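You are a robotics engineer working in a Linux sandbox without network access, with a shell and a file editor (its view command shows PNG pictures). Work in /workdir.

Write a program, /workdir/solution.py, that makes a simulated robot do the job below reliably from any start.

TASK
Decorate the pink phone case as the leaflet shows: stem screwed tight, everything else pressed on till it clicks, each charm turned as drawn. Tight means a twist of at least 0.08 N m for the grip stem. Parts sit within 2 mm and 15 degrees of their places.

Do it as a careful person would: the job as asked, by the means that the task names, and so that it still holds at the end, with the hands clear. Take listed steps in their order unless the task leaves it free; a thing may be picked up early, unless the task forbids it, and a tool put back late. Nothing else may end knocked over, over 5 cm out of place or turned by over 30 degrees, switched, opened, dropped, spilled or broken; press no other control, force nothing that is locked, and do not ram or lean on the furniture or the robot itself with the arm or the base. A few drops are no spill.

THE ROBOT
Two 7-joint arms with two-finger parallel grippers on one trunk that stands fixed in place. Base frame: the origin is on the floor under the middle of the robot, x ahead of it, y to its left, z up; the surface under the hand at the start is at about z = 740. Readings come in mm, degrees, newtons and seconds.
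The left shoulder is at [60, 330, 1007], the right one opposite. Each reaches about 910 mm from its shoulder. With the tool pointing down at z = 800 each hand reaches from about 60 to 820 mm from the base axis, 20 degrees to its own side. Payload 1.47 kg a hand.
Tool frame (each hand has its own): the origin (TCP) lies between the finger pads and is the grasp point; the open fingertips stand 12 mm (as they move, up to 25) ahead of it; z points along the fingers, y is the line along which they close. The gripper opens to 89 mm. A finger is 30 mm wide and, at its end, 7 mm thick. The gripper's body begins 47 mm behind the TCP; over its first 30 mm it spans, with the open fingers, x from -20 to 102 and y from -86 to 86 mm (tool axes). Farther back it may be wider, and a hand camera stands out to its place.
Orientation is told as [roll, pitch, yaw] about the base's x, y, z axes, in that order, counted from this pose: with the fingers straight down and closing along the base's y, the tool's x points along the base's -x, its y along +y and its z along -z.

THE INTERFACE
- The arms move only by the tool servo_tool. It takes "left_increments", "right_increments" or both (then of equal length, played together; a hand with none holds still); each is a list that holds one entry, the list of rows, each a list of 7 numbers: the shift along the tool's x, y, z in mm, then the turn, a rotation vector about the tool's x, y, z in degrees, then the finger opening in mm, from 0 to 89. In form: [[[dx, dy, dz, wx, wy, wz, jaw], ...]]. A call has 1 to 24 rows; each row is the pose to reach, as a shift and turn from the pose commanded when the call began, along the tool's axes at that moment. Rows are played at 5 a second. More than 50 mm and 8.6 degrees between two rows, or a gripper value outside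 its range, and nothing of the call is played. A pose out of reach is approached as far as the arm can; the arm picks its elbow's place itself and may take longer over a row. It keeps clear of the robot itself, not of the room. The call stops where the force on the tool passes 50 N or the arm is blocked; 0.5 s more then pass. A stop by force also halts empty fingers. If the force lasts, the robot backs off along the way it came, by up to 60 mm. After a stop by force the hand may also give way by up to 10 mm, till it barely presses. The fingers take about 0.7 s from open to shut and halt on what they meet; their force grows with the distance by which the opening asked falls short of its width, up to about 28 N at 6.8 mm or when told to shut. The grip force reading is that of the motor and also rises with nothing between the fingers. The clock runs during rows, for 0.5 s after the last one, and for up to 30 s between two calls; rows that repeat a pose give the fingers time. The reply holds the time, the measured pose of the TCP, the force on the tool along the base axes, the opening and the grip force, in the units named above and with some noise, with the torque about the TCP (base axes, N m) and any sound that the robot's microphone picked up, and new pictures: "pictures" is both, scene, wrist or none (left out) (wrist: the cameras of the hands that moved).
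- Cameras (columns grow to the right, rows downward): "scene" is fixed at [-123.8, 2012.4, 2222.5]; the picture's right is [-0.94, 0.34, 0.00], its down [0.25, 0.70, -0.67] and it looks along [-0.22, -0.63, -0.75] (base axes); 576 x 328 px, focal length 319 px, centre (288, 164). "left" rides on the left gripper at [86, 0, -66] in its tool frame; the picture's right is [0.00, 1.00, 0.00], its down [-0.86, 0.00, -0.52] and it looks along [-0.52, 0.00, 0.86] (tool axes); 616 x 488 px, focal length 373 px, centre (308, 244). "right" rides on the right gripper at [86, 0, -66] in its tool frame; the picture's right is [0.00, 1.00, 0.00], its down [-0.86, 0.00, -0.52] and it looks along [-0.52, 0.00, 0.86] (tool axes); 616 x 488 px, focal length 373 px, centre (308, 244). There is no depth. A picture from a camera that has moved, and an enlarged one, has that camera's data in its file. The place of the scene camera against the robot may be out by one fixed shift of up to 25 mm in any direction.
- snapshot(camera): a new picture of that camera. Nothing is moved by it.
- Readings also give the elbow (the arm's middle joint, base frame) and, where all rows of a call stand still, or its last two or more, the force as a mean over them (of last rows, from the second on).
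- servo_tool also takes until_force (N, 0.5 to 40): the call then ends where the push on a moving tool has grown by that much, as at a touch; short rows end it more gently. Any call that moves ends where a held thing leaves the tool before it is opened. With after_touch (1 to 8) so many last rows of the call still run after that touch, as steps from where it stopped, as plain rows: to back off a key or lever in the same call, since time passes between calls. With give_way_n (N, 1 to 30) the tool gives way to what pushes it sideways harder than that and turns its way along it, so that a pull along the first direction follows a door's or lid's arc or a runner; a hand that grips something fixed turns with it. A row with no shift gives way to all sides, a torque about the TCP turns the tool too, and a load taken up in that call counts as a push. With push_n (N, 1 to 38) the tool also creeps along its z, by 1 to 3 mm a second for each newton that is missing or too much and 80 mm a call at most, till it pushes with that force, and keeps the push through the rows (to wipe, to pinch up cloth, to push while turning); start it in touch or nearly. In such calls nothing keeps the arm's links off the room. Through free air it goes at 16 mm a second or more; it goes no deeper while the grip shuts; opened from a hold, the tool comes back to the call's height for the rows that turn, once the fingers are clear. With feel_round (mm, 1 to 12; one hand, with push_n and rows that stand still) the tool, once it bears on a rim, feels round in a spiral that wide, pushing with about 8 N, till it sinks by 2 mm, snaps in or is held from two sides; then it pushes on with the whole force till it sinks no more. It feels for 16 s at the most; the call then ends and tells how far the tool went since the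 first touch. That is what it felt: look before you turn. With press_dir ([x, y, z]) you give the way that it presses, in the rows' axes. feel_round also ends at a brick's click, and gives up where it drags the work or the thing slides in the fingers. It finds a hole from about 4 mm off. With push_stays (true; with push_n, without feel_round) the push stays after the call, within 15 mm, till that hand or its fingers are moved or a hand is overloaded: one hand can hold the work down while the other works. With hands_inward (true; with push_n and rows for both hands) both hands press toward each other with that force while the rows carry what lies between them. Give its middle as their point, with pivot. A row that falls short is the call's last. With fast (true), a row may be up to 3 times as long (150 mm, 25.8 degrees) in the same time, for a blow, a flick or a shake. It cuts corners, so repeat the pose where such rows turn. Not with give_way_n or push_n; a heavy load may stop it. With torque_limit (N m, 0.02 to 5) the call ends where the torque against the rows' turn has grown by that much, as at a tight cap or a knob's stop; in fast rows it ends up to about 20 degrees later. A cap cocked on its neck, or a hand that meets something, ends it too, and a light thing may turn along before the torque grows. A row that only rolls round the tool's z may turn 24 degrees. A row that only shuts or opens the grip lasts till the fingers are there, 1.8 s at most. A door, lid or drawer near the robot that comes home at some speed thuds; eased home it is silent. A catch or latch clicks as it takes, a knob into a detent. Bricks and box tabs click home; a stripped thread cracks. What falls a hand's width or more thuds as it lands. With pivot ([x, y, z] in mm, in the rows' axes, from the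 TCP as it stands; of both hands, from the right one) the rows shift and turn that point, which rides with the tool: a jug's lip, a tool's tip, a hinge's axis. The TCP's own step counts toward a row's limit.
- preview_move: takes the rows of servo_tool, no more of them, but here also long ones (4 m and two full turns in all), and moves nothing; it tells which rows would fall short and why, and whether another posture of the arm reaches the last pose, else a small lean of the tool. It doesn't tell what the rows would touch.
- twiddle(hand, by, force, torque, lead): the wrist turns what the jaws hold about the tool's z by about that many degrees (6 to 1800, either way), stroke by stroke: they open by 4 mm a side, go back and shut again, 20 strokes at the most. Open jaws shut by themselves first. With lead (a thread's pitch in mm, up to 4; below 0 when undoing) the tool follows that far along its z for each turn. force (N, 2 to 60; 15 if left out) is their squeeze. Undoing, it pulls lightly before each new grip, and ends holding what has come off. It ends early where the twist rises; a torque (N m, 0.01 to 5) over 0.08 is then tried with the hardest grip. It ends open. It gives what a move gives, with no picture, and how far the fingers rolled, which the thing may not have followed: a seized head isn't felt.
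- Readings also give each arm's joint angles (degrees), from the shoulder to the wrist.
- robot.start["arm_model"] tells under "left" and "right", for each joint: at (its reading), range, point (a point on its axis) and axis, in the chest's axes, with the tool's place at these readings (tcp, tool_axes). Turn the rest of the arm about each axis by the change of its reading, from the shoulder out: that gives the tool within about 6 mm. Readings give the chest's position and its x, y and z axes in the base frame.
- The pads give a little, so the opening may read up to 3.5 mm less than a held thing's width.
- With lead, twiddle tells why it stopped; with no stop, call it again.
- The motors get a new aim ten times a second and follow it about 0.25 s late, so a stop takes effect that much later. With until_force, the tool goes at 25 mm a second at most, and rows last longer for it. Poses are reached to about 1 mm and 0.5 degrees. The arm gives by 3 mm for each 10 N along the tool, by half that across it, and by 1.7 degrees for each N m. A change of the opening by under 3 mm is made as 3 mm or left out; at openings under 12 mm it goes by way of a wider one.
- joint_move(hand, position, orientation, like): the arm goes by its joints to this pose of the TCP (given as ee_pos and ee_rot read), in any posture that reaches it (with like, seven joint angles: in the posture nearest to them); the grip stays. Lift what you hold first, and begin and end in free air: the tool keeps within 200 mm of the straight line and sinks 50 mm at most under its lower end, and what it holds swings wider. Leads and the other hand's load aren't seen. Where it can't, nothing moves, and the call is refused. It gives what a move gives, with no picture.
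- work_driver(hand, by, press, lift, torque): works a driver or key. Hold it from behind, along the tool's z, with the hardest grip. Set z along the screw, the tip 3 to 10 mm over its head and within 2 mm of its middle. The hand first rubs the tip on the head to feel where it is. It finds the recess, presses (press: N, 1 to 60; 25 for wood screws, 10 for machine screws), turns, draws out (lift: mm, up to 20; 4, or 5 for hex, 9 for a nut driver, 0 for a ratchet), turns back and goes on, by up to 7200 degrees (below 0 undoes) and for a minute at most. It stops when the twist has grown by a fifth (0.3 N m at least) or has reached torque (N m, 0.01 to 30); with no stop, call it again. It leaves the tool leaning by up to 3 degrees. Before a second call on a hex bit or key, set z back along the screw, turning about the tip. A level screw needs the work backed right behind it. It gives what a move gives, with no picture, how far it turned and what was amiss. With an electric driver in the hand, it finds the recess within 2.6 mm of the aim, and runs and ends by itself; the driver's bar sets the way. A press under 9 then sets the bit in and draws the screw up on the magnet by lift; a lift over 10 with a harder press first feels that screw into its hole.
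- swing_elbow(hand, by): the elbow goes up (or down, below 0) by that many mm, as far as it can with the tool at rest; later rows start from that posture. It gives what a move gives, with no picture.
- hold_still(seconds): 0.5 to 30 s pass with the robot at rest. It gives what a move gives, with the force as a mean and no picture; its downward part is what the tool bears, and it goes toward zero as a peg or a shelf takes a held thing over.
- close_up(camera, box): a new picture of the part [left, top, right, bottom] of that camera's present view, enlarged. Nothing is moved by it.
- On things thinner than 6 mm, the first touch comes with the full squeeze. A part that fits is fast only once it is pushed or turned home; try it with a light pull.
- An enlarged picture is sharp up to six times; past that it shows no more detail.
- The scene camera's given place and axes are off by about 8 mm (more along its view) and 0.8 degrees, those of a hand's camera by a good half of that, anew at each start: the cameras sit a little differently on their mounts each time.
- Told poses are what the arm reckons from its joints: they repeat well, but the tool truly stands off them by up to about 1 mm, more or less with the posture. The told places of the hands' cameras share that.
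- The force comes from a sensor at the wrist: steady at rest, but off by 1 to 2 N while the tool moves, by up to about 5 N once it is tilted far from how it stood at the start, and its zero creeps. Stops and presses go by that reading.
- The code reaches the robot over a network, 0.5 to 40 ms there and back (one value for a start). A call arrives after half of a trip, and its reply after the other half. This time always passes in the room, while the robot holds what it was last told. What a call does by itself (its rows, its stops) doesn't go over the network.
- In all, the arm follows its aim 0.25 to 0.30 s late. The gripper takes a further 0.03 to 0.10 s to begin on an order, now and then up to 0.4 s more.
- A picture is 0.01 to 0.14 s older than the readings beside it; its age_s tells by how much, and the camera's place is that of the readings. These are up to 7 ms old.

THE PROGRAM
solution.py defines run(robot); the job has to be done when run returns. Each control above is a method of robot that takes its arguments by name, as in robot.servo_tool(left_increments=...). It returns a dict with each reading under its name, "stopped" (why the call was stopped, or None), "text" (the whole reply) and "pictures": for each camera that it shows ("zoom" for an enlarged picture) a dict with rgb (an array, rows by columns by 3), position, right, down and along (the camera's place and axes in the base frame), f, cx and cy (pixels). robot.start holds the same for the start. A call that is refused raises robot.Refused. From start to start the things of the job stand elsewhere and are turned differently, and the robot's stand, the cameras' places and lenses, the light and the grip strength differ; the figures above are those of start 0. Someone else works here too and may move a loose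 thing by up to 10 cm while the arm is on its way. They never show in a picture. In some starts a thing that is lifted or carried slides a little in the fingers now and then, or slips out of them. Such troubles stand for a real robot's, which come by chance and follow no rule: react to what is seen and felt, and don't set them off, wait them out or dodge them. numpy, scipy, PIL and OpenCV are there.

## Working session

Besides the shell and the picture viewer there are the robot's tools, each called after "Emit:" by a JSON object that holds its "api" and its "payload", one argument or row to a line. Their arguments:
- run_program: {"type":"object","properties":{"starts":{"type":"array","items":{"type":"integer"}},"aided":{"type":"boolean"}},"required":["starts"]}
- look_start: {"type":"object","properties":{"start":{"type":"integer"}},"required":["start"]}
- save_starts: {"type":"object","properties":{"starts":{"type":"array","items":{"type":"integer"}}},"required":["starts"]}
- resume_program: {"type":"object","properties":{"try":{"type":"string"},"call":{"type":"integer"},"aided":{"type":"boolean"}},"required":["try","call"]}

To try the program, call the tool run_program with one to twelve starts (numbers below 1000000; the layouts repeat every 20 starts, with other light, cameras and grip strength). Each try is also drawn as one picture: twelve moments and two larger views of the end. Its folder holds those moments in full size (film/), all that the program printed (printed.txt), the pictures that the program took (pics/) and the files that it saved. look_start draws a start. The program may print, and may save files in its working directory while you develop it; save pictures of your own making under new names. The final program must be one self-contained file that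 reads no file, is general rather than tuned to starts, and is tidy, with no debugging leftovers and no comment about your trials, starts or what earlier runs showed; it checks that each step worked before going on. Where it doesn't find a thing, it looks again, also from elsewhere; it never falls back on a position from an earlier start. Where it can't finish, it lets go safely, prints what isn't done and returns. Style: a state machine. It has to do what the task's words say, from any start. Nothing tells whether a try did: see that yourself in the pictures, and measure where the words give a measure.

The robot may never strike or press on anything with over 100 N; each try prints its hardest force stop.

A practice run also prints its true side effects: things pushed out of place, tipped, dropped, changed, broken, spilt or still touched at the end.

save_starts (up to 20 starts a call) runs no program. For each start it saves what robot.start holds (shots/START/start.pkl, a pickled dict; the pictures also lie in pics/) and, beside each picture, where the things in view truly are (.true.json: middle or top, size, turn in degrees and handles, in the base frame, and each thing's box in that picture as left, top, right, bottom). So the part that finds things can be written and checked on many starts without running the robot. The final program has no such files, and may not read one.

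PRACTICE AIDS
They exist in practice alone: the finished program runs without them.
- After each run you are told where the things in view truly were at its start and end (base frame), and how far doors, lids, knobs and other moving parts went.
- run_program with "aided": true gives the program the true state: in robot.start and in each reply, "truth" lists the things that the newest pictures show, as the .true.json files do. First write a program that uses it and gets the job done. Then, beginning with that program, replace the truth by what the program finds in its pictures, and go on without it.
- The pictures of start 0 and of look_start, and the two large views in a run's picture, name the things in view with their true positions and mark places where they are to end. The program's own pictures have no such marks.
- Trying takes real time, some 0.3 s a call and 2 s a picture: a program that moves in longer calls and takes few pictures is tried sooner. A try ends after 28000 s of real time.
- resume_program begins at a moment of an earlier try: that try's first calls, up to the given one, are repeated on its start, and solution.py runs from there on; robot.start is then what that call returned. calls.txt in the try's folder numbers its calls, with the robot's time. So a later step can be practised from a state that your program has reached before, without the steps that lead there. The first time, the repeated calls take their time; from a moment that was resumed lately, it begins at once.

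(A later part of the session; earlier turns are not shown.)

Emit:
{"api": "run_program", "payload": {
  "starts": [220,221,222,223,224,225,226,227,228,229,230,231],
  "aided": true
}}

```text
start 220: the program ran to its end; ended at 687 s after 429 calls; force stops 0; side effects: none; picture: runs/052_start220/film.png
truly, at the start (base frame, mm): star charm middle [499.0, 120.0, 754.0], turned -70.0 degrees; round charm middle [548.0, 120.0, 754.0], turned -90.0 degrees; triangle charm middle [525.0, -231.0, 754.0], turned -115.0 degrees; square charm middle [448.0, 120.0, 754.0], turned -60.0 degrees; heart charm middle [460.0, -225.0, 758.0], turned -121.0 degrees; diamond charm middle [548.0, -180.0, 754.0], turned -120.0 degrees; hexagon charm middle [553.0, 157.0, 758.0], turned -30.0 degrees; camera guard middle [676.0, 164.0, 744.0], turned -61.0 degrees; grip stem middle [448.0, -180.0, 759.0], turned -90.0 degrees; grip disc middle [419.0, -109.0, 745.0], turned -169.0 degrees; oval charm middle [473.0, 170.0, 754.0], turned -65.0 degrees; charm case middle [488.0, -30.0, 762.0], turned -90.0 degrees; pentagon charm middle [499.0, -180.0, 754.0], turned -65.0 degrees; small purple plug middle [507.0, 441.0, 744.0], turned -90.0 degrees; purple lead middle [388.0, 465.0, 742.0]
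truly, at the end (base frame, mm): round charm middle [522.0, -51.0, 771.0], turned -106.0 degrees; triangle charm middle [453.0, -8.0, 771.0], turned 150.0 degrees; square charm middle [455.0, -55.0, 771.0], turned -89.0 degrees; heart charm middle [436.0, -31.0, 771.0], turned -89.0 degrees; hexagon charm middle [419.0, -56.0, 771.0], turned -30.0 degrees; camera guard middle [534.0, -11.0, 770.0], turned -90.0 degrees; grip stem middle [483.0, -30.0, 776.0], turned 108.0 degrees; grip disc middle [483.0, -30.0, 787.0], turned -166.0 degrees; pocket power bank middle [623.0, 495.0, 771.0], turned -90.0 degrees; pocket power bank middle [623.0, 550.0, 771.0], turned -90.0 degrees
triangle: stopped in row 4 (right hand): the held thing left the tool; the commanded pose is now the measured one
The case is decorated.

start 221: the program ran to its end; ended at 670 s after 431 calls; force stops 0; side effects: none; picture: runs/052_start221/film.png
truly, at the start (base frame, mm): star charm middle [549.0, 220.0, 754.0], turned -70.0 degrees; round charm middle [609.0, 277.0, 758.0], turned 142.0 degrees; triangle charm middle [575.0, -131.0, 754.0], turned -115.0 degrees; square charm middle [498.0, 220.0, 754.0], turned -60.0 degrees; heart charm middle [523.0, -130.0, 754.0], turned -50.0 degrees; diamond charm middle [612.0, -124.0, 758.0], turned 3.0 degrees; hexagon charm middle [573.0, 270.0, 754.0], turned -75.0 degrees; camera guard middle [436.0, -44.0, 744.0], turned 133.0 degrees; grip stem middle [498.0, -80.0, 759.0], turned -90.0 degrees; grip disc middle [566.0, -199.0, 745.0], turned -154.0 degrees; oval charm middle [523.0, 270.0, 754.0], turned -65.0 degrees; pentagon charm middle [549.0, -80.0, 754.0], turned -65.0 degrees; charm case middle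 [538.0, 70.0, 762.0], turned -90.0 degrees
truly, at the end (base frame, mm): star charm middle [604.0, 48.0, 771.0], turned -90.0 degrees; round charm middle [571.0, 48.0, 771.0], turned 118.0 degrees; triangle charm middle [507.0, 94.0, 771.0], turned -89.0 degrees; square charm middle [504.0, 44.0, 771.0], turned -90.0 degrees; heart charm middle [486.0, 69.0, 771.0], turned -90.0 degrees; hexagon charm middle [468.0, 44.0, 771.0], turned -90.0 degrees; camera guard middle [584.0, 88.0, 770.0], turned 90.0 degrees; grip stem middle [533.0, 69.0, 776.0], turned 104.0 degrees; grip disc middle [533.0, 69.0, 787.0], turned -122.0 degrees; purple lead middle [438.0, 565.0, 742.0]
guard: it is no longer where it was
The case is decorated.

start 222: the program ran to its end; ended at 806 s after 501 calls; force stops 1, the hardest at 50 N; side effects: none; picture: runs/052_start222/film.png
truly, at the start (base frame, mm): star charm middle [499.0, 220.0, 754.0], turned -70.0 degrees; round charm middle [547.0, 280.0, 758.0], turned 122.0 degrees; triangle charm middle [525.0, -131.0, 754.0], turned -115.0 degrees; square charm middle [448.0, 220.0, 754.0], turned -60.0 degrees; heart charm middle [473.0, -132.0, 757.0], turned 25.0 degrees; diamond charm middle [548.0, -80.0, 754.0], turned -120.0 degrees; hexagon charm middle [509.0, 256.0, 758.0], turned 88.0 degrees; camera guard middle [360.0, -24.0, 744.0], turned 128.0 degrees; grip stem middle [448.0, -80.0, 759.0], turned -90.0 degrees; grip disc middle [322.0, 81.0, 745.0], turned 176.0 degrees; pentagon charm middle [499.0, -80.0, 754.0], turned -65.0 degrees; charm case middle [488.0, 70.0, 762.0], turned -90.0 degrees; oval charm middle [473.0, 270.0, 754.0], turned -65.0 degrees; leaflet middle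 [749.0, -31.0, 873.0], turned -104.0 degrees
truly, at the end (base frame, mm): star charm middle [553.0, 50.0, 771.0], turned 54.0 degrees; round charm middle [521.0, 49.0, 771.0], turned 78.0 degrees; triangle charm middle [457.0, 95.0, 771.0], turned -89.0 degrees; square charm middle [454.0, 45.0, 771.0], turned -90.0 degrees; heart charm middle [436.0, 70.0, 771.0], turned -90.0 degrees; diamond charm middle [418.0, 95.0, 771.0], turned -91.0 degrees; hexagon charm middle [418.0, 45.0, 771.0], turned 90.0 degrees; camera guard middle [534.0, 89.0, 770.0], turned 90.0 degrees; grip stem middle [483.0, 70.0, 776.0], turned 109.0 degrees; grip disc middle [483.0, 70.0, 787.0], turned -172.0 degrees; purple lead middle [388.0, 565.0, 742.0]; pocket power bank middle [623.0, 595.0, 771.0], turned -90.0 degrees; charm case middle [487.0, 70.0, 762.0], turned -90.0 degrees; pentagon charm middle [499.0, -80.0, 754.0], turned -65.0 degrees
star: stopped in row 10 (left hand): the held thing left the tool; the commanded pose is now the measured one
star: the fingers did not close on it as planned
heart: the fingers did not close on it as planned
hexagon: stopped in row 13 (left hand): the held thing left the tool; the commanded pose is now the measured one
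The case is decorated.

start 223: the program ran to its end; ended at 758 s after 475 calls; force stops 0; side effects: none; picture: runs/052_start223/film.png
truly, at the start (base frame, mm): star charm middle [449.0, 270.0, 754.0], turned -70.0 degrees; round charm middle [498.0, 270.0, 754.0], turned -90.0 degrees; triangle charm middle [495.0, -72.0, 758.0], turned 120.0 degrees; square charm middle [407.0, 274.0, 758.0], turned -105.0 degrees; heart charm middle [423.0, -80.0, 754.0], turned -50.0 degrees; diamond charm middle [498.0, -30.0, 754.0], turned -120.0 degrees; hexagon charm middle [473.0, 320.0, 754.0], turned -75.0 degrees; camera guard middle [271.0, -56.0, 744.0], turned 11.0 degrees; grip stem middle [398.0, -30.0, 759.0], turned -90.0 degrees; grip disc middle [269.0, 124.0, 745.0], turned 12.0 degrees; oval charm middle [423.0, 320.0, 754.0], turned -65.0 degrees; pentagon charm middle [449.0, -30.0, 754.0], turned -65.0 degrees; charm case middle [438.0, 120.0, 762.0], turned -90.0 degrees; leaflet middle [700.0, 157.0, 873.0], turned -72.0 degrees; small purple plug middle [457.0, 591.0, 744.0], turned -90.0 degrees; pocket power bank middle [573.0, 645.0, 771.0], turned -90.0 degrees
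truly, at the end (base frame, mm): star charm middle [504.0, 100.0, 771.0], turned -17.0 degrees; round charm middle [471.0, 100.0, 771.0], turned -112.0 degrees; triangle charm middle [403.0, 148.0, 771.0], turned 30.0 degrees; square charm middle [404.0, 96.0, 771.0], turned -90.0 degrees; heart charm middle [386.0, 121.0, 771.0], turned -90.0 degrees; diamond charm middle [368.0, 146.0, 771.0], turned -90.0 degrees; hexagon charm middle [368.0, 96.0, 771.0], turned -150.0 degrees; camera guard middle [484.0, 139.0, 770.0], turned 90.0 degrees; grip stem middle [433.0, 121.0, 776.0], turned 104.0 degrees; grip disc middle [433.0, 121.0, 787.0], turned 29.0 degrees; oval charm middle [423.0, 320.0, 754.0], turned -65.0 degrees; purple lead middle [338.0, 615.0, 742.0]; small purple plug middle [457.0, 591.0, 744.0], turned -90.0 degrees; large purple plug middle [458.0, 639.0, 744.0], turned -90.0 degrees; charm case middle [437.0, 121.0, 762.0], turned -90.0 degrees; pocket power bank middle [573.0, 645.0, 771.0], turned -90.0 degrees
heart: stopped in row 9 (left hand): the held thing left the tool; the commanded pose is now the measured one
The case is decorated.

start 224: the program ran to its end; ended at 706 s after 439 calls; force stops 0; side effects: none; picture: runs/052_start224/film.png
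truly, at the start (base frame, mm): star charm middle [639.0, 265.0, 758.0], turned -80.0 degrees; round charm middle [698.0, 270.0, 754.0], turned -90.0 degrees; triangle charm middle [675.0, -81.0, 754.0], turned -115.0 degrees; square charm middle [598.0, 270.0, 754.0], turned -60.0 degrees; heart charm middle [623.0, -80.0, 754.0], turned -50.0 degrees; diamond charm middle [698.0, -30.0, 754.0], turned -120.0 degrees; hexagon charm middle [673.0, 320.0, 754.0], turned -75.0 degrees; camera guard middle [594.0, 409.0, 744.0], turned -2.0 degrees; grip stem middle [598.0, -30.0, 759.0], turned -90.0 degrees; grip disc middle [475.0, -169.0, 745.0], turned 162.0 degrees; pentagon charm middle [649.0, -30.0, 754.0], turned -65.0 degrees; charm case middle [638.0, 120.0, 762.0], turned -90.0 degrees; oval charm middle [623.0, 320.0, 754.0], turned -65.0 degrees
truly, at the end (base frame, mm): star charm middle [704.0, 98.0, 771.0], turned -162.0 degrees; round charm middle [671.0, 99.0, 771.0], turned -105.0 degrees; triangle charm middle [607.0, 145.0, 771.0], turned -90.0 degrees; square charm middle [604.0, 95.0, 771.0], turned -90.0 degrees; heart charm middle [586.0, 120.0, 771.0], turned -90.0 degrees; diamond charm middle [568.0, 145.0, 771.0], turned -91.0 degrees; hexagon charm middle [568.0, 95.0, 771.0], turned -90.0 degrees; camera guard middle [684.0, 139.0, 770.0], turned -90.0 degrees; grip stem middle [633.0, 120.0, 776.0], turned 103.0 degrees; grip disc middle [633.0, 120.0, 787.0], turned -168.0 degrees; oval charm middle [623.0, 320.0, 754.0], turned -65.0 degrees; purple lead middle [538.0, 615.0, 742.0]
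star: stopped in row 17 (left hand): the held thing left the tool; the commanded pose is now the measured one
The case is decorated.

start 225: the program ran to its end; ended at 618 s after 409 calls; force stops 0; side effects: none; picture: runs/052_start225/film.png
truly, at the start (base frame, mm): star charm middle [499.0, 220.0, 754.0], turned -70.0 degrees; round charm middle [537.0, 221.0, 758.0], turned 44.0 degrees; triangle charm middle [525.0, -131.0, 754.0], turned -115.0 degrees; square charm middle [457.0, 237.0, 758.0], turned 69.0 degrees; heart charm middle [470.0, -119.0, 758.0], turned -76.0 degrees; diamond charm middle [548.0, -80.0, 754.0], turned -120.0 degrees; hexagon charm middle [532.0, 259.0, 758.0], turned 5.0 degrees; camera guard middle [629.0, 263.0, 744.0], turned 121.0 degrees; grip stem middle [448.0, -80.0, 759.0], turned -90.0 degrees; grip disc middle [462.0, -13.0, 745.0], turned 1.0 degrees; pentagon charm middle [499.0, -80.0, 754.0], turned -65.0 degrees; charm case middle [488.0, 70.0, 762.0], turned -90.0 degrees; oval charm middle [473.0, 270.0, 754.0], turned -65.0 degrees
truly, at the end (base frame, mm): star charm middle [554.0, 48.0, 771.0], turned -162.0 degrees; round charm middle [521.0, 49.0, 771.0], turned 28.0 degrees; triangle charm middle [457.0, 95.0, 771.0], turned -90.0 degrees; square charm middle [454.0, 45.0, 771.0], turned 90.0 degrees; heart charm middle [436.0, 70.0, 771.0], turned -90.0 degrees; diamond charm middle [418.0, 95.0, 771.0], turned -91.0 degrees; hexagon charm middle [418.0, 45.0, 771.0], turned -30.0 degrees; camera guard middle [534.0, 89.0, 770.0], turned 90.0 degrees; grip stem middle [483.0, 70.0, 776.0], turned 107.0 degrees; grip disc middle [483.0, 70.0, 787.0], turned 10.0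 degrees; oval charm middle [473.0, 270.0, 754.0], turned -65.0 degrees; pocket power bank middle [623.0, 595.0, 771.0], turned -90.0 degrees; charm case middle [487.0, 70.0, 762.0], turned -90.0 degrees
guard: it slipped out of the fingers
The case is decorated.

start 226: the program ran to its end; ended at 610 s after 387 calls; force stops 0; side effects: none; picture: runs/052_start226/film.png
truly, at the start (base frame, mm): star charm middle [599.0, 170.0, 754.0], turned -70.0 degrees; round charm middle [648.0, 170.0, 754.0], turned -90.0 degrees; triangle charm middle [659.0, -172.0, 758.0], turned 107.0 degrees; square charm middle [563.0, 172.0, 758.0], turned 175.0 degrees; heart charm middle [573.0, -180.0, 754.0], turned -50.0 degrees; diamond charm middle [648.0, -130.0, 754.0], turned -120.0 degrees; hexagon charm middle [623.0, 220.0, 754.0], turned -75.0 degrees; camera guard middle [394.0, -12.0, 744.0], turned -10.0 degrees; grip stem middle [548.0, -130.0, 759.0], turned -90.0 degrees; grip disc middle [632.0, -61.0, 745.0], turned -88.0 degrees; oval charm middle [573.0, 220.0, 754.0], turned -65.0 degrees; charm case middle [588.0, 20.0, 762.0], turned -90.0 degrees; pentagon charm middle [599.0, -130.0, 754.0], turned -65.0 degrees; purple lead middle [488.0, 515.0, 742.0]
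truly, at the end (base frame, mm): star charm middle [654.0, -2.0, 771.0], turned -162.0 degrees; round charm middle [621.0, -1.0, 771.0], turned -107.0 degrees; triangle charm middle [553.0, 48.0, 771.0], turned 31.0 degrees; square charm middle [554.0, -5.0, 771.0], turned -180.0 degrees; heart charm middle [536.0, 20.0, 771.0], turned -90.0 degrees; hexagon charm middle [518.0, -5.0, 771.0], turned -91.0 degrees; camera guard middle [634.0, 39.0, 770.0], turned 90.0 degrees; grip stem middle [583.0, 20.0, 776.0], turned 102.0 degrees; grip disc middle [583.0, 20.0, 787.0], turned -80.0 degrees; oval charm middle [573.0, 220.0, 754.0], turned -65.0 degrees
The case is decorated.

start 227: the program ran to its end; ended at 595 s after 397 calls; force stops 0; side effects: none; picture: runs/052_start227/film.png
truly, at the start (base frame, mm): star charm middle [505.0, 232.0, 758.0], turned 107.0 degrees; round charm middle [548.0, 220.0, 754.0], turned -90.0 degrees; triangle charm middle [509.0, -125.0, 758.0], turned 12.0 degrees; square charm middle [448.0, 220.0, 754.0], turned -60.0 degrees; heart charm middle [473.0, -130.0, 754.0], turned -50.0 degrees; diamond charm middle [548.0, -80.0, 754.0], turned -120.0 degrees; hexagon charm middle [523.0, 270.0, 754.0], turned -75.0 degrees; camera guard middle [338.0, 57.0, 744.0], turned -76.0 degrees; grip stem middle [448.0, -80.0, 759.0], turned -90.0 degrees; grip disc middle [341.0, -66.0, 745.0], turned -142.0 degrees; oval charm middle [473.0, 270.0, 754.0], turned -65.0 degrees; charm case middle [488.0, 70.0, 762.0], turned -90.0 degrees; pentagon charm middle [499.0, -80.0, 754.0], turned -65.0 degrees; leaflet middle [720.0, 151.0, 873.0], turned -95.0 degrees
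truly, at the end (base frame, mm): star charm middle [552.0, 48.0, 771.0], turned 126.0 degrees; round charm middle [521.0, 49.0, 771.0], turned -135.0 degrees; triangle charm middle [453.0, 98.0, 771.0], turned 30.0 degrees; square charm middle [454.0, 45.0, 771.0], turned -90.0 degrees; heart charm middle [436.0, 70.0, 771.0], turned -91.0 degrees; diamond charm middle [419.0, 96.0, 771.0], turned -91.0 degrees; hexagon charm middle [418.0, 46.0, 771.0], turned -90.0 degrees; camera guard middle [534.0, 89.0, 770.0], turned -90.0 degrees; grip stem middle [483.0, 70.0, 776.0], turned 107.0 degrees; grip disc middle [483.0, 70.0, 787.0], turned -117.0 degrees; oval charm middle [473.0, 270.0, 754.0], turned -65.0 degrees; charm case middle [487.0, 70.0, 762.0], turned -90.0 degrees
The case is decorated.

start 228: the program ran to its end; ended at 601 s after 382 calls; force stops 0; side effects: none; picture: runs/052_start228/film.png
truly, at the start (base frame, mm): star charm middle [492.0, 178.0, 758.0], turned 19.0 degrees; round charm middle [557.0, 208.0, 758.0], turned 164.0 degrees; triangle charm middle [550.0, -172.0, 758.0], turned -30.0 degrees; square charm middle [448.0, 170.0, 754.0], turned -60.0 degrees; heart charm middle [473.0, -180.0, 754.0], turned -50.0 degrees; diamond charm middle [548.0, -130.0, 754.0], turned -120.0 degrees; hexagon charm middle [523.0, 220.0, 754.0], turned -75.0 degrees; camera guard middle [612.0, 120.0, 744.0], turned 138.0 degrees; grip stem middle [451.0, -117.0, 763.0], turned 0.0 degrees; grip disc middle [636.0, -135.0, 745.0], turned -26.0 degrees; oval charm middle [473.0, 220.0, 754.0], turned -65.0 degrees; pentagon charm middle [499.0, -130.0, 754.0], turned -65.0 degrees; charm case middle [488.0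, 20.0, 762.0], turned -90.0 degrees; small purple plug middle [507.0, 491.0, 744.0], turned -90.0 degrees; purple lead middle [388.0, 515.0, 742.0]; large purple plug middle [508.0, 539.0, 744.0], turned -90.0 degrees
truly, at the end (base frame, mm): star charm middle [552.0, -1.0, 771.0], turned 54.0 degrees; round charm middle [521.0, -1.0, 771.0], turned 106.0 degrees; triangle charm middle [457.0, 45.0, 771.0], turned -90.0 degrees; square charm middle [454.0, -5.0, 771.0], turned -90.0 degrees; heart charm middle [436.0, 20.0, 771.0], turned -90.0 degrees; hexagon charm middle [418.0, -5.0, 771.0], turned -90.0 degrees; camera guard middle [534.0, 39.0, 770.0], turned -90.0 degrees; grip stem middle [483.0, 20.0, 776.0], turned -167.0 degrees; grip disc middle [483.0, 20.0, 787.0], turned -7.0 degrees; purple lead middle [388.0, 515.0, 742.0]; pocket power bank middle [623.0, 545.0, 771.0], turned -90.0 degrees; pocket power bank middle [623.0, 600.0, 771.0], turned -90.0 degrees
The case is decorated.

start 229: the program ran to its end; ended at 730 s after 467 calls; force stops 0; side effects: none; picture: runs/052_start229/film.png
truly, at the start (base frame, mm): star charm middle [599.0, 120.0, 754.0], turned -70.0 degrees; round charm middle [648.0, 120.0, 754.0], turned -90.0 degrees; triangle charm middle [624.0, -220.0, 758.0], turned -13.0 degrees; square charm middle [537.0, 182.0, 758.0], turned -149.0 degrees; heart charm middle [573.0, -230.0, 754.0], turned -50.0 degrees; diamond charm middle [648.0, -180.0, 754.0], turned -120.0 degrees; hexagon charm middle [651.0, 160.0, 758.0], turned -18.0 degrees; camera guard middle [538.0, 271.0, 744.0], turned -126.0 degrees; grip stem middle [548.0, -180.0, 759.0], turned -90.0 degrees; grip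 disc middle [646.0, -316.0, 745.0], turned -9.0 degrees; pentagon charm middle [599.0, -180.0, 754.0], turned -65.0 degrees; oval charm middle [573.0, 170.0, 754.0], turned -65.0 degrees; charm case middle [588.0, -30.0, 762.0], turned -90.0 degrees
truly, at the end (base frame, mm): star charm middle [654.0, -52.0, 771.0], turned -90.0 degrees; round charm middle [621.0, -52.0, 771.0], turned -106.0 degrees; triangle charm middle [553.0, -4.0, 771.0], turned 30.0 degrees; square charm middle [554.0, -56.0, 771.0], turned -90.0 degrees; heart charm middle [536.0, -31.0, 771.0], turned -90.0 degrees; diamond charm middle [518.0, -6.0, 771.0], turned -91.0 degrees; hexagon charm middle [518.0, -56.0, 771.0], turned 30.0 degrees; camera guard middle [634.0, -12.0, 770.0], turned -90.0 degrees; grip stem middle [583.0, -31.0, 776.0], turned -171.0 degrees; grip disc middle [583.0, -31.0, 787.0], turned 20.0 degrees; purple lead middle [488.0, 465.0, 742.0]; oval charm middle [573.0, 170.0, 754.0], turned -65.0 degrees; pentagon charm middle [599.0, -180.0, 754.0], turned -65.0 degrees
stem: it is not in the fingers as it should be
stem: it is not in the fingers as it should be
stem: it is not in the fingers as it should be
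stem: stopped in row 14 (right hand): the held thing left the tool; the commanded pose is now the measured one
guard: it is not in the fingers as it should be
The case is decorated.

start 230: the program ran to its end; ended at 673 s after 430 calls; force stops 0; side effects: none; picture: runs/052_start230/film.png
truly, at the start (base frame, mm): star charm middle [538.0, 159.0, 758.0], turned -159.0 degrees; round charm middle [598.0, 170.0, 754.0], turned -90.0 degrees; triangle charm middle [575.0, -181.0, 754.0], turned -115.0 degrees; square charm middle [498.0, 170.0, 754.0], turned -60.0 degrees; heart charm middle [523.0, -180.0, 754.0], turned -50.0 degrees; diamond charm middle [598.0, -130.0, 754.0], turned -120.0 degrees; hexagon charm middle [573.0, 220.0, 754.0], turned -75.0 degrees; camera guard middle [411.0, 117.0, 744.0], turned -108.0 degrees; grip stem middle [498.0, -130.0, 759.0], turned -90.0 degrees; grip disc middle [360.0, 25.0, 745.0], turned 60.0 degrees; oval charm middle [523.0, 220.0, 754.0], turned -65.0 degrees; charm case middle [538.0, 20.0, 762.0], turned -90.0 degrees; pentagon charm middle [549.0, -130.0, 754.0], turned -65.0 degrees
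truly, at the end (base frame, mm): star charm middle [602.0, -1.0, 771.0], turned 126.0 degrees; round charm middle [571.0, 0.0, 771.0], turned -105.0 degrees; triangle charm middle [507.0, 46.0, 771.0], turned -89.0 degrees; square charm middle [504.0, -4.0, 771.0], turned -90.0 degrees; heart charm middle [486.0, 21.0, 771.0], turned -90.0 degrees; diamond charm middle [468.0, 46.0, 771.0], turned -91.0 degrees; hexagon charm middle [468.0, -4.0, 771.0], turned -90.0 degrees; camera guard middle [584.0, 40.0, 770.0], turned -91.0 degrees; grip stem middle [533.0, 21.0, 776.0], turned 103.0 degrees; grip disc middle [533.0, 21.0, 787.0], turned 73.0 degrees; oval charm middle [523.0, 220.0, 754.0], turned -65.0 degrees; pentagon charm middle [549.0, -130.0, 754.0], turned -65.0 degrees; pocket power bank middle [673.0, 545.0, 771.0], turned -90.0 degrees
heart: stopped in row 11 (right hand): the held thing left the tool; the commanded pose is now the measured one
The case is decorated.

start 231: the program ran to its end; ended at 593 s after 381 calls; force stops 0; side effects: none; picture: runs/052_start231/film.png
truly, at the start (base frame, mm): star charm middle [499.0, 170.0, 754.0], turned -70.0 degrees; round charm middle [548.0, 170.0, 754.0], turned -90.0 degrees; triangle charm middle [558.0, -172.0, 758.0], turned -40.0 degrees; square charm middle [443.0, 183.0, 758.0], turned -59.0 degrees; heart charm middle [492.0, -175.0, 758.0], turned -11.0 degrees; diamond charm middle [548.0, -130.0, 754.0], turned -120.0 degrees; hexagon charm middle [523.0, 220.0, 754.0], turned -75.0 degrees; camera guard middle [353.0, 76.0, 744.0], turned -111.0 degrees; grip stem middle [448.0, -130.0, 759.0], turned -90.0 degrees; charm case middle [488.0, 20.0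, 762.0], turned -90.0 degrees; oval charm middle [473.0, 220.0, 754.0], turned -65.0 degrees; pentagon charm middle [499.0, -130.0, 754.0], turned -65.0 degrees; leaflet middle [739.0, -36.0, 873.0], turned -105.0 degrees
truly, at the end (base frame, mm): star charm middle [554.0, 0.0, 771.0], turned -90.0 degrees; round charm middle [521.0, 0.0, 771.0], turned -109.0 degrees; triangle charm middle [457.0, 46.0, 771.0], turned -90.0 degrees; square charm middle [454.0, -4.0, 771.0], turned -90.0 degrees; heart charm middle [436.0, 21.0, 771.0], turned -90.0 degrees; diamond charm middle [418.0, 46.0, 771.0], turned -91.0 degrees; hexagon charm middle [418.0, -4.0, 771.0], turned -90.0 degrees; camera guard middle [534.0, 40.0, 770.0], turned -90.0 degrees; grip stem middle [483.0, 21.0, 776.0], turned 105.0 degrees; grip disc middle [483.0, 21.0, 787.0], turned -109.0 degrees; pocket power bank middle [623.0, 545.0, 771.0], turned -90.0 degrees; pocket power bank middle [623.0, 600.0, 771.0], turned -90.0 degrees
The case is decorated.
```

```bash
cd /workdir && python dev/sum.py 052 | grep -E "#####|!!|\*\*" | grep -v "FINISH" | cut -c1-330; grep -n "passed its limit" runs/052_start222/trace.txt | cut -c1-200
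```

```text
##### 052_start220
402.6 triangle: T1 r(gaug,-90,0,-0) !!stopped in row 4 (right hand): the held thing left the tool; the commanded pose is now the measured one RECOVER
##### 052_start221
177.9 guard: T0 l(gaug,0,0,-0) !!it is no longer where it was RECOVER
##### 052_start222
277.4 star: T0 l(gaug,90,0,-0) **thud !!stopped in row 10 (left hand): the held thing left the tool; the commanded pose is now the measured one RECOVER
306.5 star: T179 l(hand,45,180,-1) !!the fingers did not close on it as planned RECOVER
348.4 star: T179 l(hand,15,180,-1) HAND_OVER **thud **thud **thud **thud =>z771 y54 T0
431.1 heart: T23 r(gaug,-90,0,7) !!the fingers did not close on it as planned RECOVER
589.9 hexagon: T0 l(gaug,90,0,-0) !!stopped in row 13 (left hand): the held thing left the tool; the commanded pose is now the measured one RECOVER
##### 052_start223
333.9 heart: T1 l(gaug,-90,0,-0) !!stopped in row 9 (left hand): the held thing left the tool; the commanded pose is now the measured one RECOVER
##### 052_start224
262.3 star: T0 l(gaug,-90,0,0) !!stopped in row 17 (left hand): the held thing left the tool; the commanded pose is now the measured one RECOVER
##### 052_start225
170.2 guard: T1 l(gaug,0,0,-0) !!it slipped out of the fingers RECOVER
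##### 052_start226
##### 052_start227
##### 052_start228
##### 052_start229
44.7 stem: T0 r(gaug,0,0,0) !!it is not in the fingers as it should be RECOVER !!it is not in the fingers as it should be RECOVER !!it is not in the fingers as it should be RECOVER PUT_ASIDE !!stopped in row 14 (right hand): the held thing left the tool; the commanded pose is now the measured one RECOVER
234.9 guard: T0 l(gaug,0,0,-0) !!it is not in the fingers as it should be RECOVER
##### 052_start230
308.1 heart: T0 r(gaug,90,0,0) !!stopped in row 11 (right hand): the held thing left the tool; the commanded pose is now the measured one RECOVER
##### 052_start231
236: 338.6    #199 l [618.9 197.8 775.6] w200 E19 F [-1.2  0.4  0.1] gap 0.0 stops so far: 1, the hardest at 50 N stopped in row 3 (left hand): the force on the tool passed its limit at 50 N (the read
```

```bash
cd /workdir && awk '/== find stem/{p=1} /== screw/{p=0} p' runs/052_start229/trace.txt | cut -c1-200 | head -120; ls runs/052_start229/*.jpg | head -30
```

```text
  44.7 == find stem
  47.5    #38 r [ 505.5 -127.5  850.3] w160 E9 F [0.  0.2 0.2] gap 88.8
  49.3    #40 r [ 518.9 -244.2  851. ] w176 E8 F [ 0.2 -0.1 -0.1] gap 88.8
  49.3  fit inspect [ 547.93 -180.29  752.7 ] tilt 0.3 yaw -1.8 score 119 out 0.83 amiss 0.03 err [-0.  -0.3  0.7] T0
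  49.3 == decide stem
  49.3  plan right (gaug,0,0,0) w 25.5 pick [435. 301.   1.] put [529. 300.   1.] cpu 0.1
  49.3 == pick stem
  54.6    #42 r [ 547.5 -180.   810.2] w301 E-1 F [0.1 0.  0. ] gap 33.1
  54.6  fit see_source [ 548.   -180.57  752.7 ] tilt 0.5 yaw 49.8 score 99 out 0.91 amiss 0.00 err [-0.  -0.5  0.7] T0
  56.7    #44 r [ 547.8 -180.7  779.9] w301 E-1 F [0.  0.  0.5] gap 33.1
  58.0    #45 r [ 547.8 -180.7  779.9] w301 E-1 F [-0.1  0.2  0.4] gap 25.2
  58.0 == carry stem
  59.4    #46 r [ 548.  -180.7  792.1] w301 E-1 F [-0.3  0.2  0. ] gap 25.2
  63.5    #47 r [584.1 -30.7 837.4] w300 E-9 F [0.2 0.3 0.2] gap 25.2
  63.5 == gauge stem
  63.5  case [588.91 -30.64 769.21] moved [-0.23 -0.03  0.  ] yaw -89.88
  63.5  fit see_hold [584.19 -30.72 810.18] tilt 0.5 yaw 59.9 score -47 out 0.65 amiss 0.23 err [ 0.1 -0.7  0.2] T0
  63.5  held [-0.18 -0.02 27.21] moved [-0.16 -0.29  0.02] turn [ 0.  0. -0.]
  65.6    #50 r [583.6 -36.4 807. ] w301 E-10 F [0.1 0.5 0. ] gap 25.2
  66.6    #51 r [583.8 -36.4 808.4] w301 E-10 F [ 0.1  0.2 -0.3] gap 25.2
  67.5    #52 r [584.3 -35.9 807.9] w300 E-9 F [ 0.   0.2 -0.1] gap 25.2
  68.5    #53 r [584.1 -35.4 808. ] w300 E-9 F [ 0.2  0.1 -0.2] gap 25.2
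  70.9    #54 r [583.7 -35.  800.2] w300 E-11 F [-0.4  0.2  0.5] gap 25.2 stopped in row 10 (right hand): UF
  70.9  > touch  [-0.1 -4.6  3.8] 
  72.0    #55 r [583.8 -36.2 810.4] w301 E-10 F [-0.1  0.2 -0.2] gap 25.2
  73.0    #56 r [583.8 -30.2 825.8] w300 E-10 F [0.2 0.  0.2] gap 25.2
  73.0 == insert stem
  73.0  case [589.19 -30.76 769.21] moved [ 0.28 -0.12  0.  ] yaw -89.91
  73.0  fit see_hold [580.88 -29.44 798.81] tilt 4.7 yaw 60.8 score -80 out 0.36 amiss 0.23 err [-1.6  0.4  2.8] T0
  73.0 PRINT stem: it is not in the fingers as it should be
  73.0 == recover stem
  73.9    #59 r [584.  -30.2 826. ] w300 E-10 F [ 0.1 -0.1  0. ] gap 25.2
  75.5    #60 r [583.7 -30.3 830.2] w300 E-10 F [0.1 0.3 0.1] gap 25.2
  77.0    #61 r [583.6 -30.  849.6] w300 E-11 F [-0.1  0.2 -0.1] gap 25.2
  77.0 == carry stem
  78.4    #62 r [583.8 -29.7 862. ] w300 E-10 F [ 0.   0.6 -0.1] gap 25.2
  79.9    #63 r [584.5 -30.4 836.8] w300 E-11 F [0.  0.3 0.3] gap 25.2
  79.9 == gauge stem
  79.9  case [589.17 -30.52 769.21] moved [-0.02  0.24  0.  ] yaw -89.87
  79.9  fit see_hold [581.95 -29.35 809.8 ] tilt 4.3 yaw 60.5 score -78 out 0.38 amiss 0.23 err [-1.5  0.5  3.8] T0
  79.9 PRINT stem: it is not in the fingers as it should be
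  79.9 == recover stem
  80.8    #66 r [584.6 -30.4 836.9] w300 E-11 F [0.  0.4 0.3] gap 25.2
  82.4    #67 r [584.3 -30.5 841.3] w300 E-11 F [-0.1  0.2 -0.5] gap 25.2
  84.0    #68 r [584.7 -30.6 861.1] w300 E-11 F [-0.1  0.3 -0.5] gap 25.2
  84.0 == carry stem
  85.3    #69 r [584.4 -29.7 872.9] w300 E-11 F [-0.3  0.3 -0.3] gap 25.2
  86.9    #70 r [583.9 -31.2 837.1] w300 E-12 F [ 0.2 -0.2 -0.1] gap 25.2
  86.9 == gauge stem
  86.9  case [589.15 -30.86 769.21] moved [-0.03 -0.35  0.  ] yaw -89.83
  86.9  fit see_hold [581.07 -30.13 810.1 ] tilt 5.3 yaw 60.6 score -80 out 0.37 amiss 0.24 err [-1.3  0.8  3.1] T0
  86.9 PRINT stem: it is not in the fingers as it should be
  86.9 == recover stem
  87.8    #73 r [584.  -31.1 837.3] w300 E-12 F [0.4 0.1 0. ] gap 25.2
  89.3    #74 r [583.7 -31.3 841.4] w300 E-12 F [ 0.  -0.2 -0.2] gap 25.2
  90.9    #75 r [583.5 -31.1 861.3] w300 E-12 F [-0.3  0.5 -0.3] gap 25.2
  90.9 == put_aside stem
  90.9 == carry stem
  92.2    #76 r [583.4 -31.3 873.1] w300 E-12 F [-0.1  0.  -0.2] gap 25.2
  95.5    #77 r [516.2 -13.  837. ] w197 E13 F [-0.3  0.3 -0.1] gap 0.0 stopped in row 14 (right hand): the held thing left the tool; the commanded pose is now the measured one
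  95.5 PRINT stem: stopped in row 14 (right hand): the held thing left the tool; the commanded pose is now the measured one
  95.5 == recover stem
  96.2    #78 r [516.2 -13.  837. ] w197 E13 F [ 0.   0.4 -0.1] gap 0.0
  97.6    #79 r [516.2 -13.  837. ] w197 E13 F [-0.2  0.2  0. ] gap 4.0
  99.1    #80 r [516.2 -12.9 848.7] w197 E12 F [-0.5  0.2 -0.2] gap 4.0
 101.0    #81 r [516.3 -12.8 877.6] w197 E11 F [ 0.1  0.2 -0.2] gap 4.0
 104.6    #82 r [ 338.2 -399.4 1020.7] w197 E-95 F [0.2 0.4 0.2] gap 88.3
 105.5    #83 r [ 339.6 -399.5 1020.8] w197 E-95 F [ 0.1  0.5 -0.2] gap 88.3
 106.9    #84 r [ 339.9 -400.1 1019.7] w197 E-1 F [-0.1  0.1  0. ] gap 88.3
 106.9 == find stem
 110.2    #85 r [530.5 -82.1 850.8] w200 E-26 F [0.  0.3 0.2] gap 88.3
 112.1    #87 r [447.7   0.3 849.6] w185 E-26 F [-0.1  0.1  0.1] gap 88.3
 112.1  fit inspect [524.77 -14.91 773.3 ] tilt 0.5 yaw 2.9 score 112 out 0.85 amiss 0.03 err [-0.2 -0.9  0.3] T0
 112.1 == decide stem
 112.1  plan right (gaug,0,0,0) w 25.5 pick [487.  54.   1.] put [529. 230.   1.] cpu 0.3
 112.1 == pick stem
 118.0    #89 r [525.2 -15.2 831. ] w54 E2 F [ 0.   0.  -0.1] gap 33.1
 118.0  fit see_source [525.13 -14.99 773.3 ] tilt 0.4 yaw 177.8 score 51 out 0.78 amiss 0.08 err [ 0.1 -1.   0.3] T0
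 120.0    #91 r [524.8 -15.1 800.9] w54 E3 F [-0.2  0.  -0.1] gap 33.1
 121.4    #92 r [524.8 -15.1 801. ] w54 E3 F [-0.1 -0.1 -0.1] gap 25.2
 121.4 == carry stem
 122.7    #93 r [524.6 -15.2 813.1] w54 E2 F [-0.1  0.2 -0.5] gap 25.2
 128.1    #94 r [584.1 -31.  837. ] w230 E-62 F [-0.2  0.2  0. ] gap 25.2
 129.1    #95 r [584.1 -31.1 836.9] w230 E-62 F [-0.2  0.3  0. ] gap 25.2
 129.1 == gauge stem
 129.1  case [589.18 -30.51 769.21] moved [0.04 0.35 0.  ] yaw -89.78
 129.1  fit see_hold [584.02 -31.25 809.18] tilt 0.2 yaw -10.3 score 31 out 0.72 amiss 0.04 err [-0.  -0.3  0.2] T0
 129.1  held [-0.06 -0.01 27.72] moved [0.01 0.27 0.02] turn [-0. -0. -0.]
 131.2    #98 r [584.5 -35.9 807.5] w231 E-64 F [-0.1  0.3  0. ] gap 25.2
 133.4    #99 r [584.8 -36.  800.8] w231 E-64 F [-0.2 -0.1  0.6] gap 25.2 stopped in row 9 (right hand): UF
 133.4  > touch  [ 0.5 -5.7  3.9] 
 134.6    #100 r [584.6 -36.1 810.6] w231 E-63 F [-0.1  0.2  0. ] gap 25.2
 135.5    #101 r [584.1 -30.4 826.8] w231 E-62 F [-0.1  0.   0.1] gap 25.2
 135.5 == insert stem
 135.5  case [589.29 -30.35 769.21] moved [0.11 0.15 0.  ] yaw -89.78
 135.5  fit see_hold [584.   -30.5  799.19] tilt 0.4 yaw -9.8 score 29 out 0.72 amiss 0.04 err [-0.  -0.4  0.2] T0
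 135.5  held [-0.01  0.02 27.61] moved [0.05 0.02 0.02] turn [-0. -0. -0.]
 137.4    #104 r [584.  -29.8 803.5] w230 E-64 F [-0.2  0.4 -0.1] gap 25.2
 138.3    #105 r [584.2 -29.8 803.7] w231 E-63 F [-0.1  0.3 -0.2] gap 25.2
 140.2    #106 r [584.1 -29.8 799.9] w231 E-64 F [0.3 0.1 0.4] gap 25.2 stopped in row 7 (right hand): UF
 140.2  > touch  [-0.3  0.5  3.1] 
runs/052_start229/f041_stem_inspect.jpg
runs/052_start229/f043_stem_see_source.jpg
runs/052_start229/f049_stem_see_hold.jpg
runs/052_start229/f058_stem_see_hold.jpg
runs/052_start229/f065_stem_see_hold.jpg
runs/052_start229/f072_stem_see_hold.jpg
runs/052_start229/f088_stem_inspect.jpg
runs/052_start229/f090_stem_see_source.jpg
runs/052_start229/f097_stem_see_hold.jpg
runs/052_start229/f103_stem_see_hold.jpg
runs/052_start229/f131_stem_check.jpg
runs/052_start229/f137_guard_inspect.jpg
runs/052_start229/f139_guard_see_source.jpg
runs/052_start229/f146_guard_see_hold.jpg
runs/052_start229/f155_guard_see_hold.jpg
runs/052_start229/f165_guard_inspect.jpg
runs/052_start229/f170_guard_see_source.jpg
runs/052_start229/f184_guard_check.jpg
runs/052_start229/f188_round_inspect.jpg
runs/052_start229/f190_round_see_source.jpg
runs/052_start229/f197_round_see_hold.jpg
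runs/052_start229/f203_round_see_hold.jpg
runs/052_start229/f214_round_check.jpg
runs/052_start229/f218_star_inspect.jpg
runs/052_start229/f220_star_see_source.jpg
runs/052_start229/f226_star_see_hold.jpg
runs/052_start229/f232_star_see_hold.jpg
runs/052_start229/f242_star_check.jpg
runs/052_start229/f249_heart_inspect.jpg
runs/052_start229/f252_heart_see_source.jpg
```

```bash
cd /workdir && R=runs/052_start229; python dev/m.py 3 $R/f049* $R/f058* $R/f065* $R/f097* $R/f146* $R/f155*; cat dev/m.py; sed -n 226,246p runs/052_start222/trace.txt | cut -c1-260
```

```text
import sys,cv2,numpy as np
cols=int(sys.argv[1]); ims=[]
for f in sys.argv[2:]:
    im=cv2.imread(f); n=max(1,round(im.shape[1]/im.shape[0]/1.26)); w=im.shape[1]//n
    ims+=[cv2.resize(im[:,k*w:(k+1)*w],(400,317),interpolation=cv2.INTER_AREA) for k in range(n)]
while len(ims)%cols: ims.append(ims[0]*0)
cv2.imwrite('/workdir/tmp/a.png',np.vstack([np.hstack(ims[i:i+cols]) for i in range(0,len(ims),cols)]))
 327.9    #191 l [623.7 268.9 835.2] w138 E31 F [-0.7  0.  -0.6] gap 88.3
 329.8    #193 l [543.  183.4 835.3] w150 E25 F [-0.6  0.1 -0.6] gap 88.3
 329.8  fit inspect [617.48 198.68 747.33] tilt 179.8 yaw 178.2 score 250 out 0.75 amiss 0.01 err [-0.1 -0.1 -0.6] T180
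 329.8 == decide star
 329.8  plan left (hand,45,180,-1) w 5.0 pick [497. 200.   1.] put [347. 245.   1.] cpu 0.1
 329.8 == pick star
 333.6    #195 l [617.7 198.3 803.1] w200 E19 F [-0.5  0.3 -0.6] gap 11.1
 333.6  fit see_source [617.44 198.71 747.89] tilt 179.9 yaw -38.0 score 67 out 0.76 amiss 0.01 err [-0.2 -0.1 -0.1] T180
 335.5    #197 l [617.5 198.9 776.8] w200 E18 F [-0.5  0.2 -0.5] gap 11.1
 337.4    #198 l [617.6 198.6 773.3] w200 E19 F [-0.9  0.1  0.2] gap 11.1 stopped in row 7 (left hand): UF
 338.6    #199 l [618.9 197.8 775.6] w200 E19 F [-1.2  0.4  0.1] gap 0.0 stops so far: 1, the hardest at 50 N stopped in row 3 (left hand): the force on the tool passed its limit at 50 N (the readings are from after the stop); the commanded pose is now the mea
 338.6 PRINT star: the fingers did not close on it as planned
 338.6 == recover star
 339.4    #200 l [619.1 197.6 775.6] w200 E19 F [-0.9  0.5 -0.6] gap 0.0 stops so far: 1, the hardest at 50 N
 340.7    #201 l [619.2 197.7 776. ] w200 E19 F [-0.5  0.3  0.3] gap 4.1 stops so far: 1, the hardest at 50 N
 342.3    #202 l [618.8 197.7 787.7] w200 E19 F [-0.6  0.1 -0.7] gap 4.1 stops so far: 1, the hardest at 50 N
 344.2    #203 l [618.5 197.7 815.3] w200 E17 F [-0.7  0.2 -0.4] gap 4.1 stops so far: 1, the hardest at 50 N
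 347.5    #204 l [ 339.7  400.1 1019.9] w200 E15 F [-0.7 -0.1 -0.6] gap 88.3 stops so far: 1, the hardest at 50 N
 348.4    #205 l [ 340.   399.7 1019.8] w200 E-1 F [-0.3  0.2 -0.3] gap 88.3 stops so far: 1, the hardest at 50 N
 348.4 == find star
 351.4    #206 l [559.7 242.7 830.9] w212 E19 F [-0.8 -0.1 -0.4] gap 88.3 stops so far: 1, the hardest at 50 N
```

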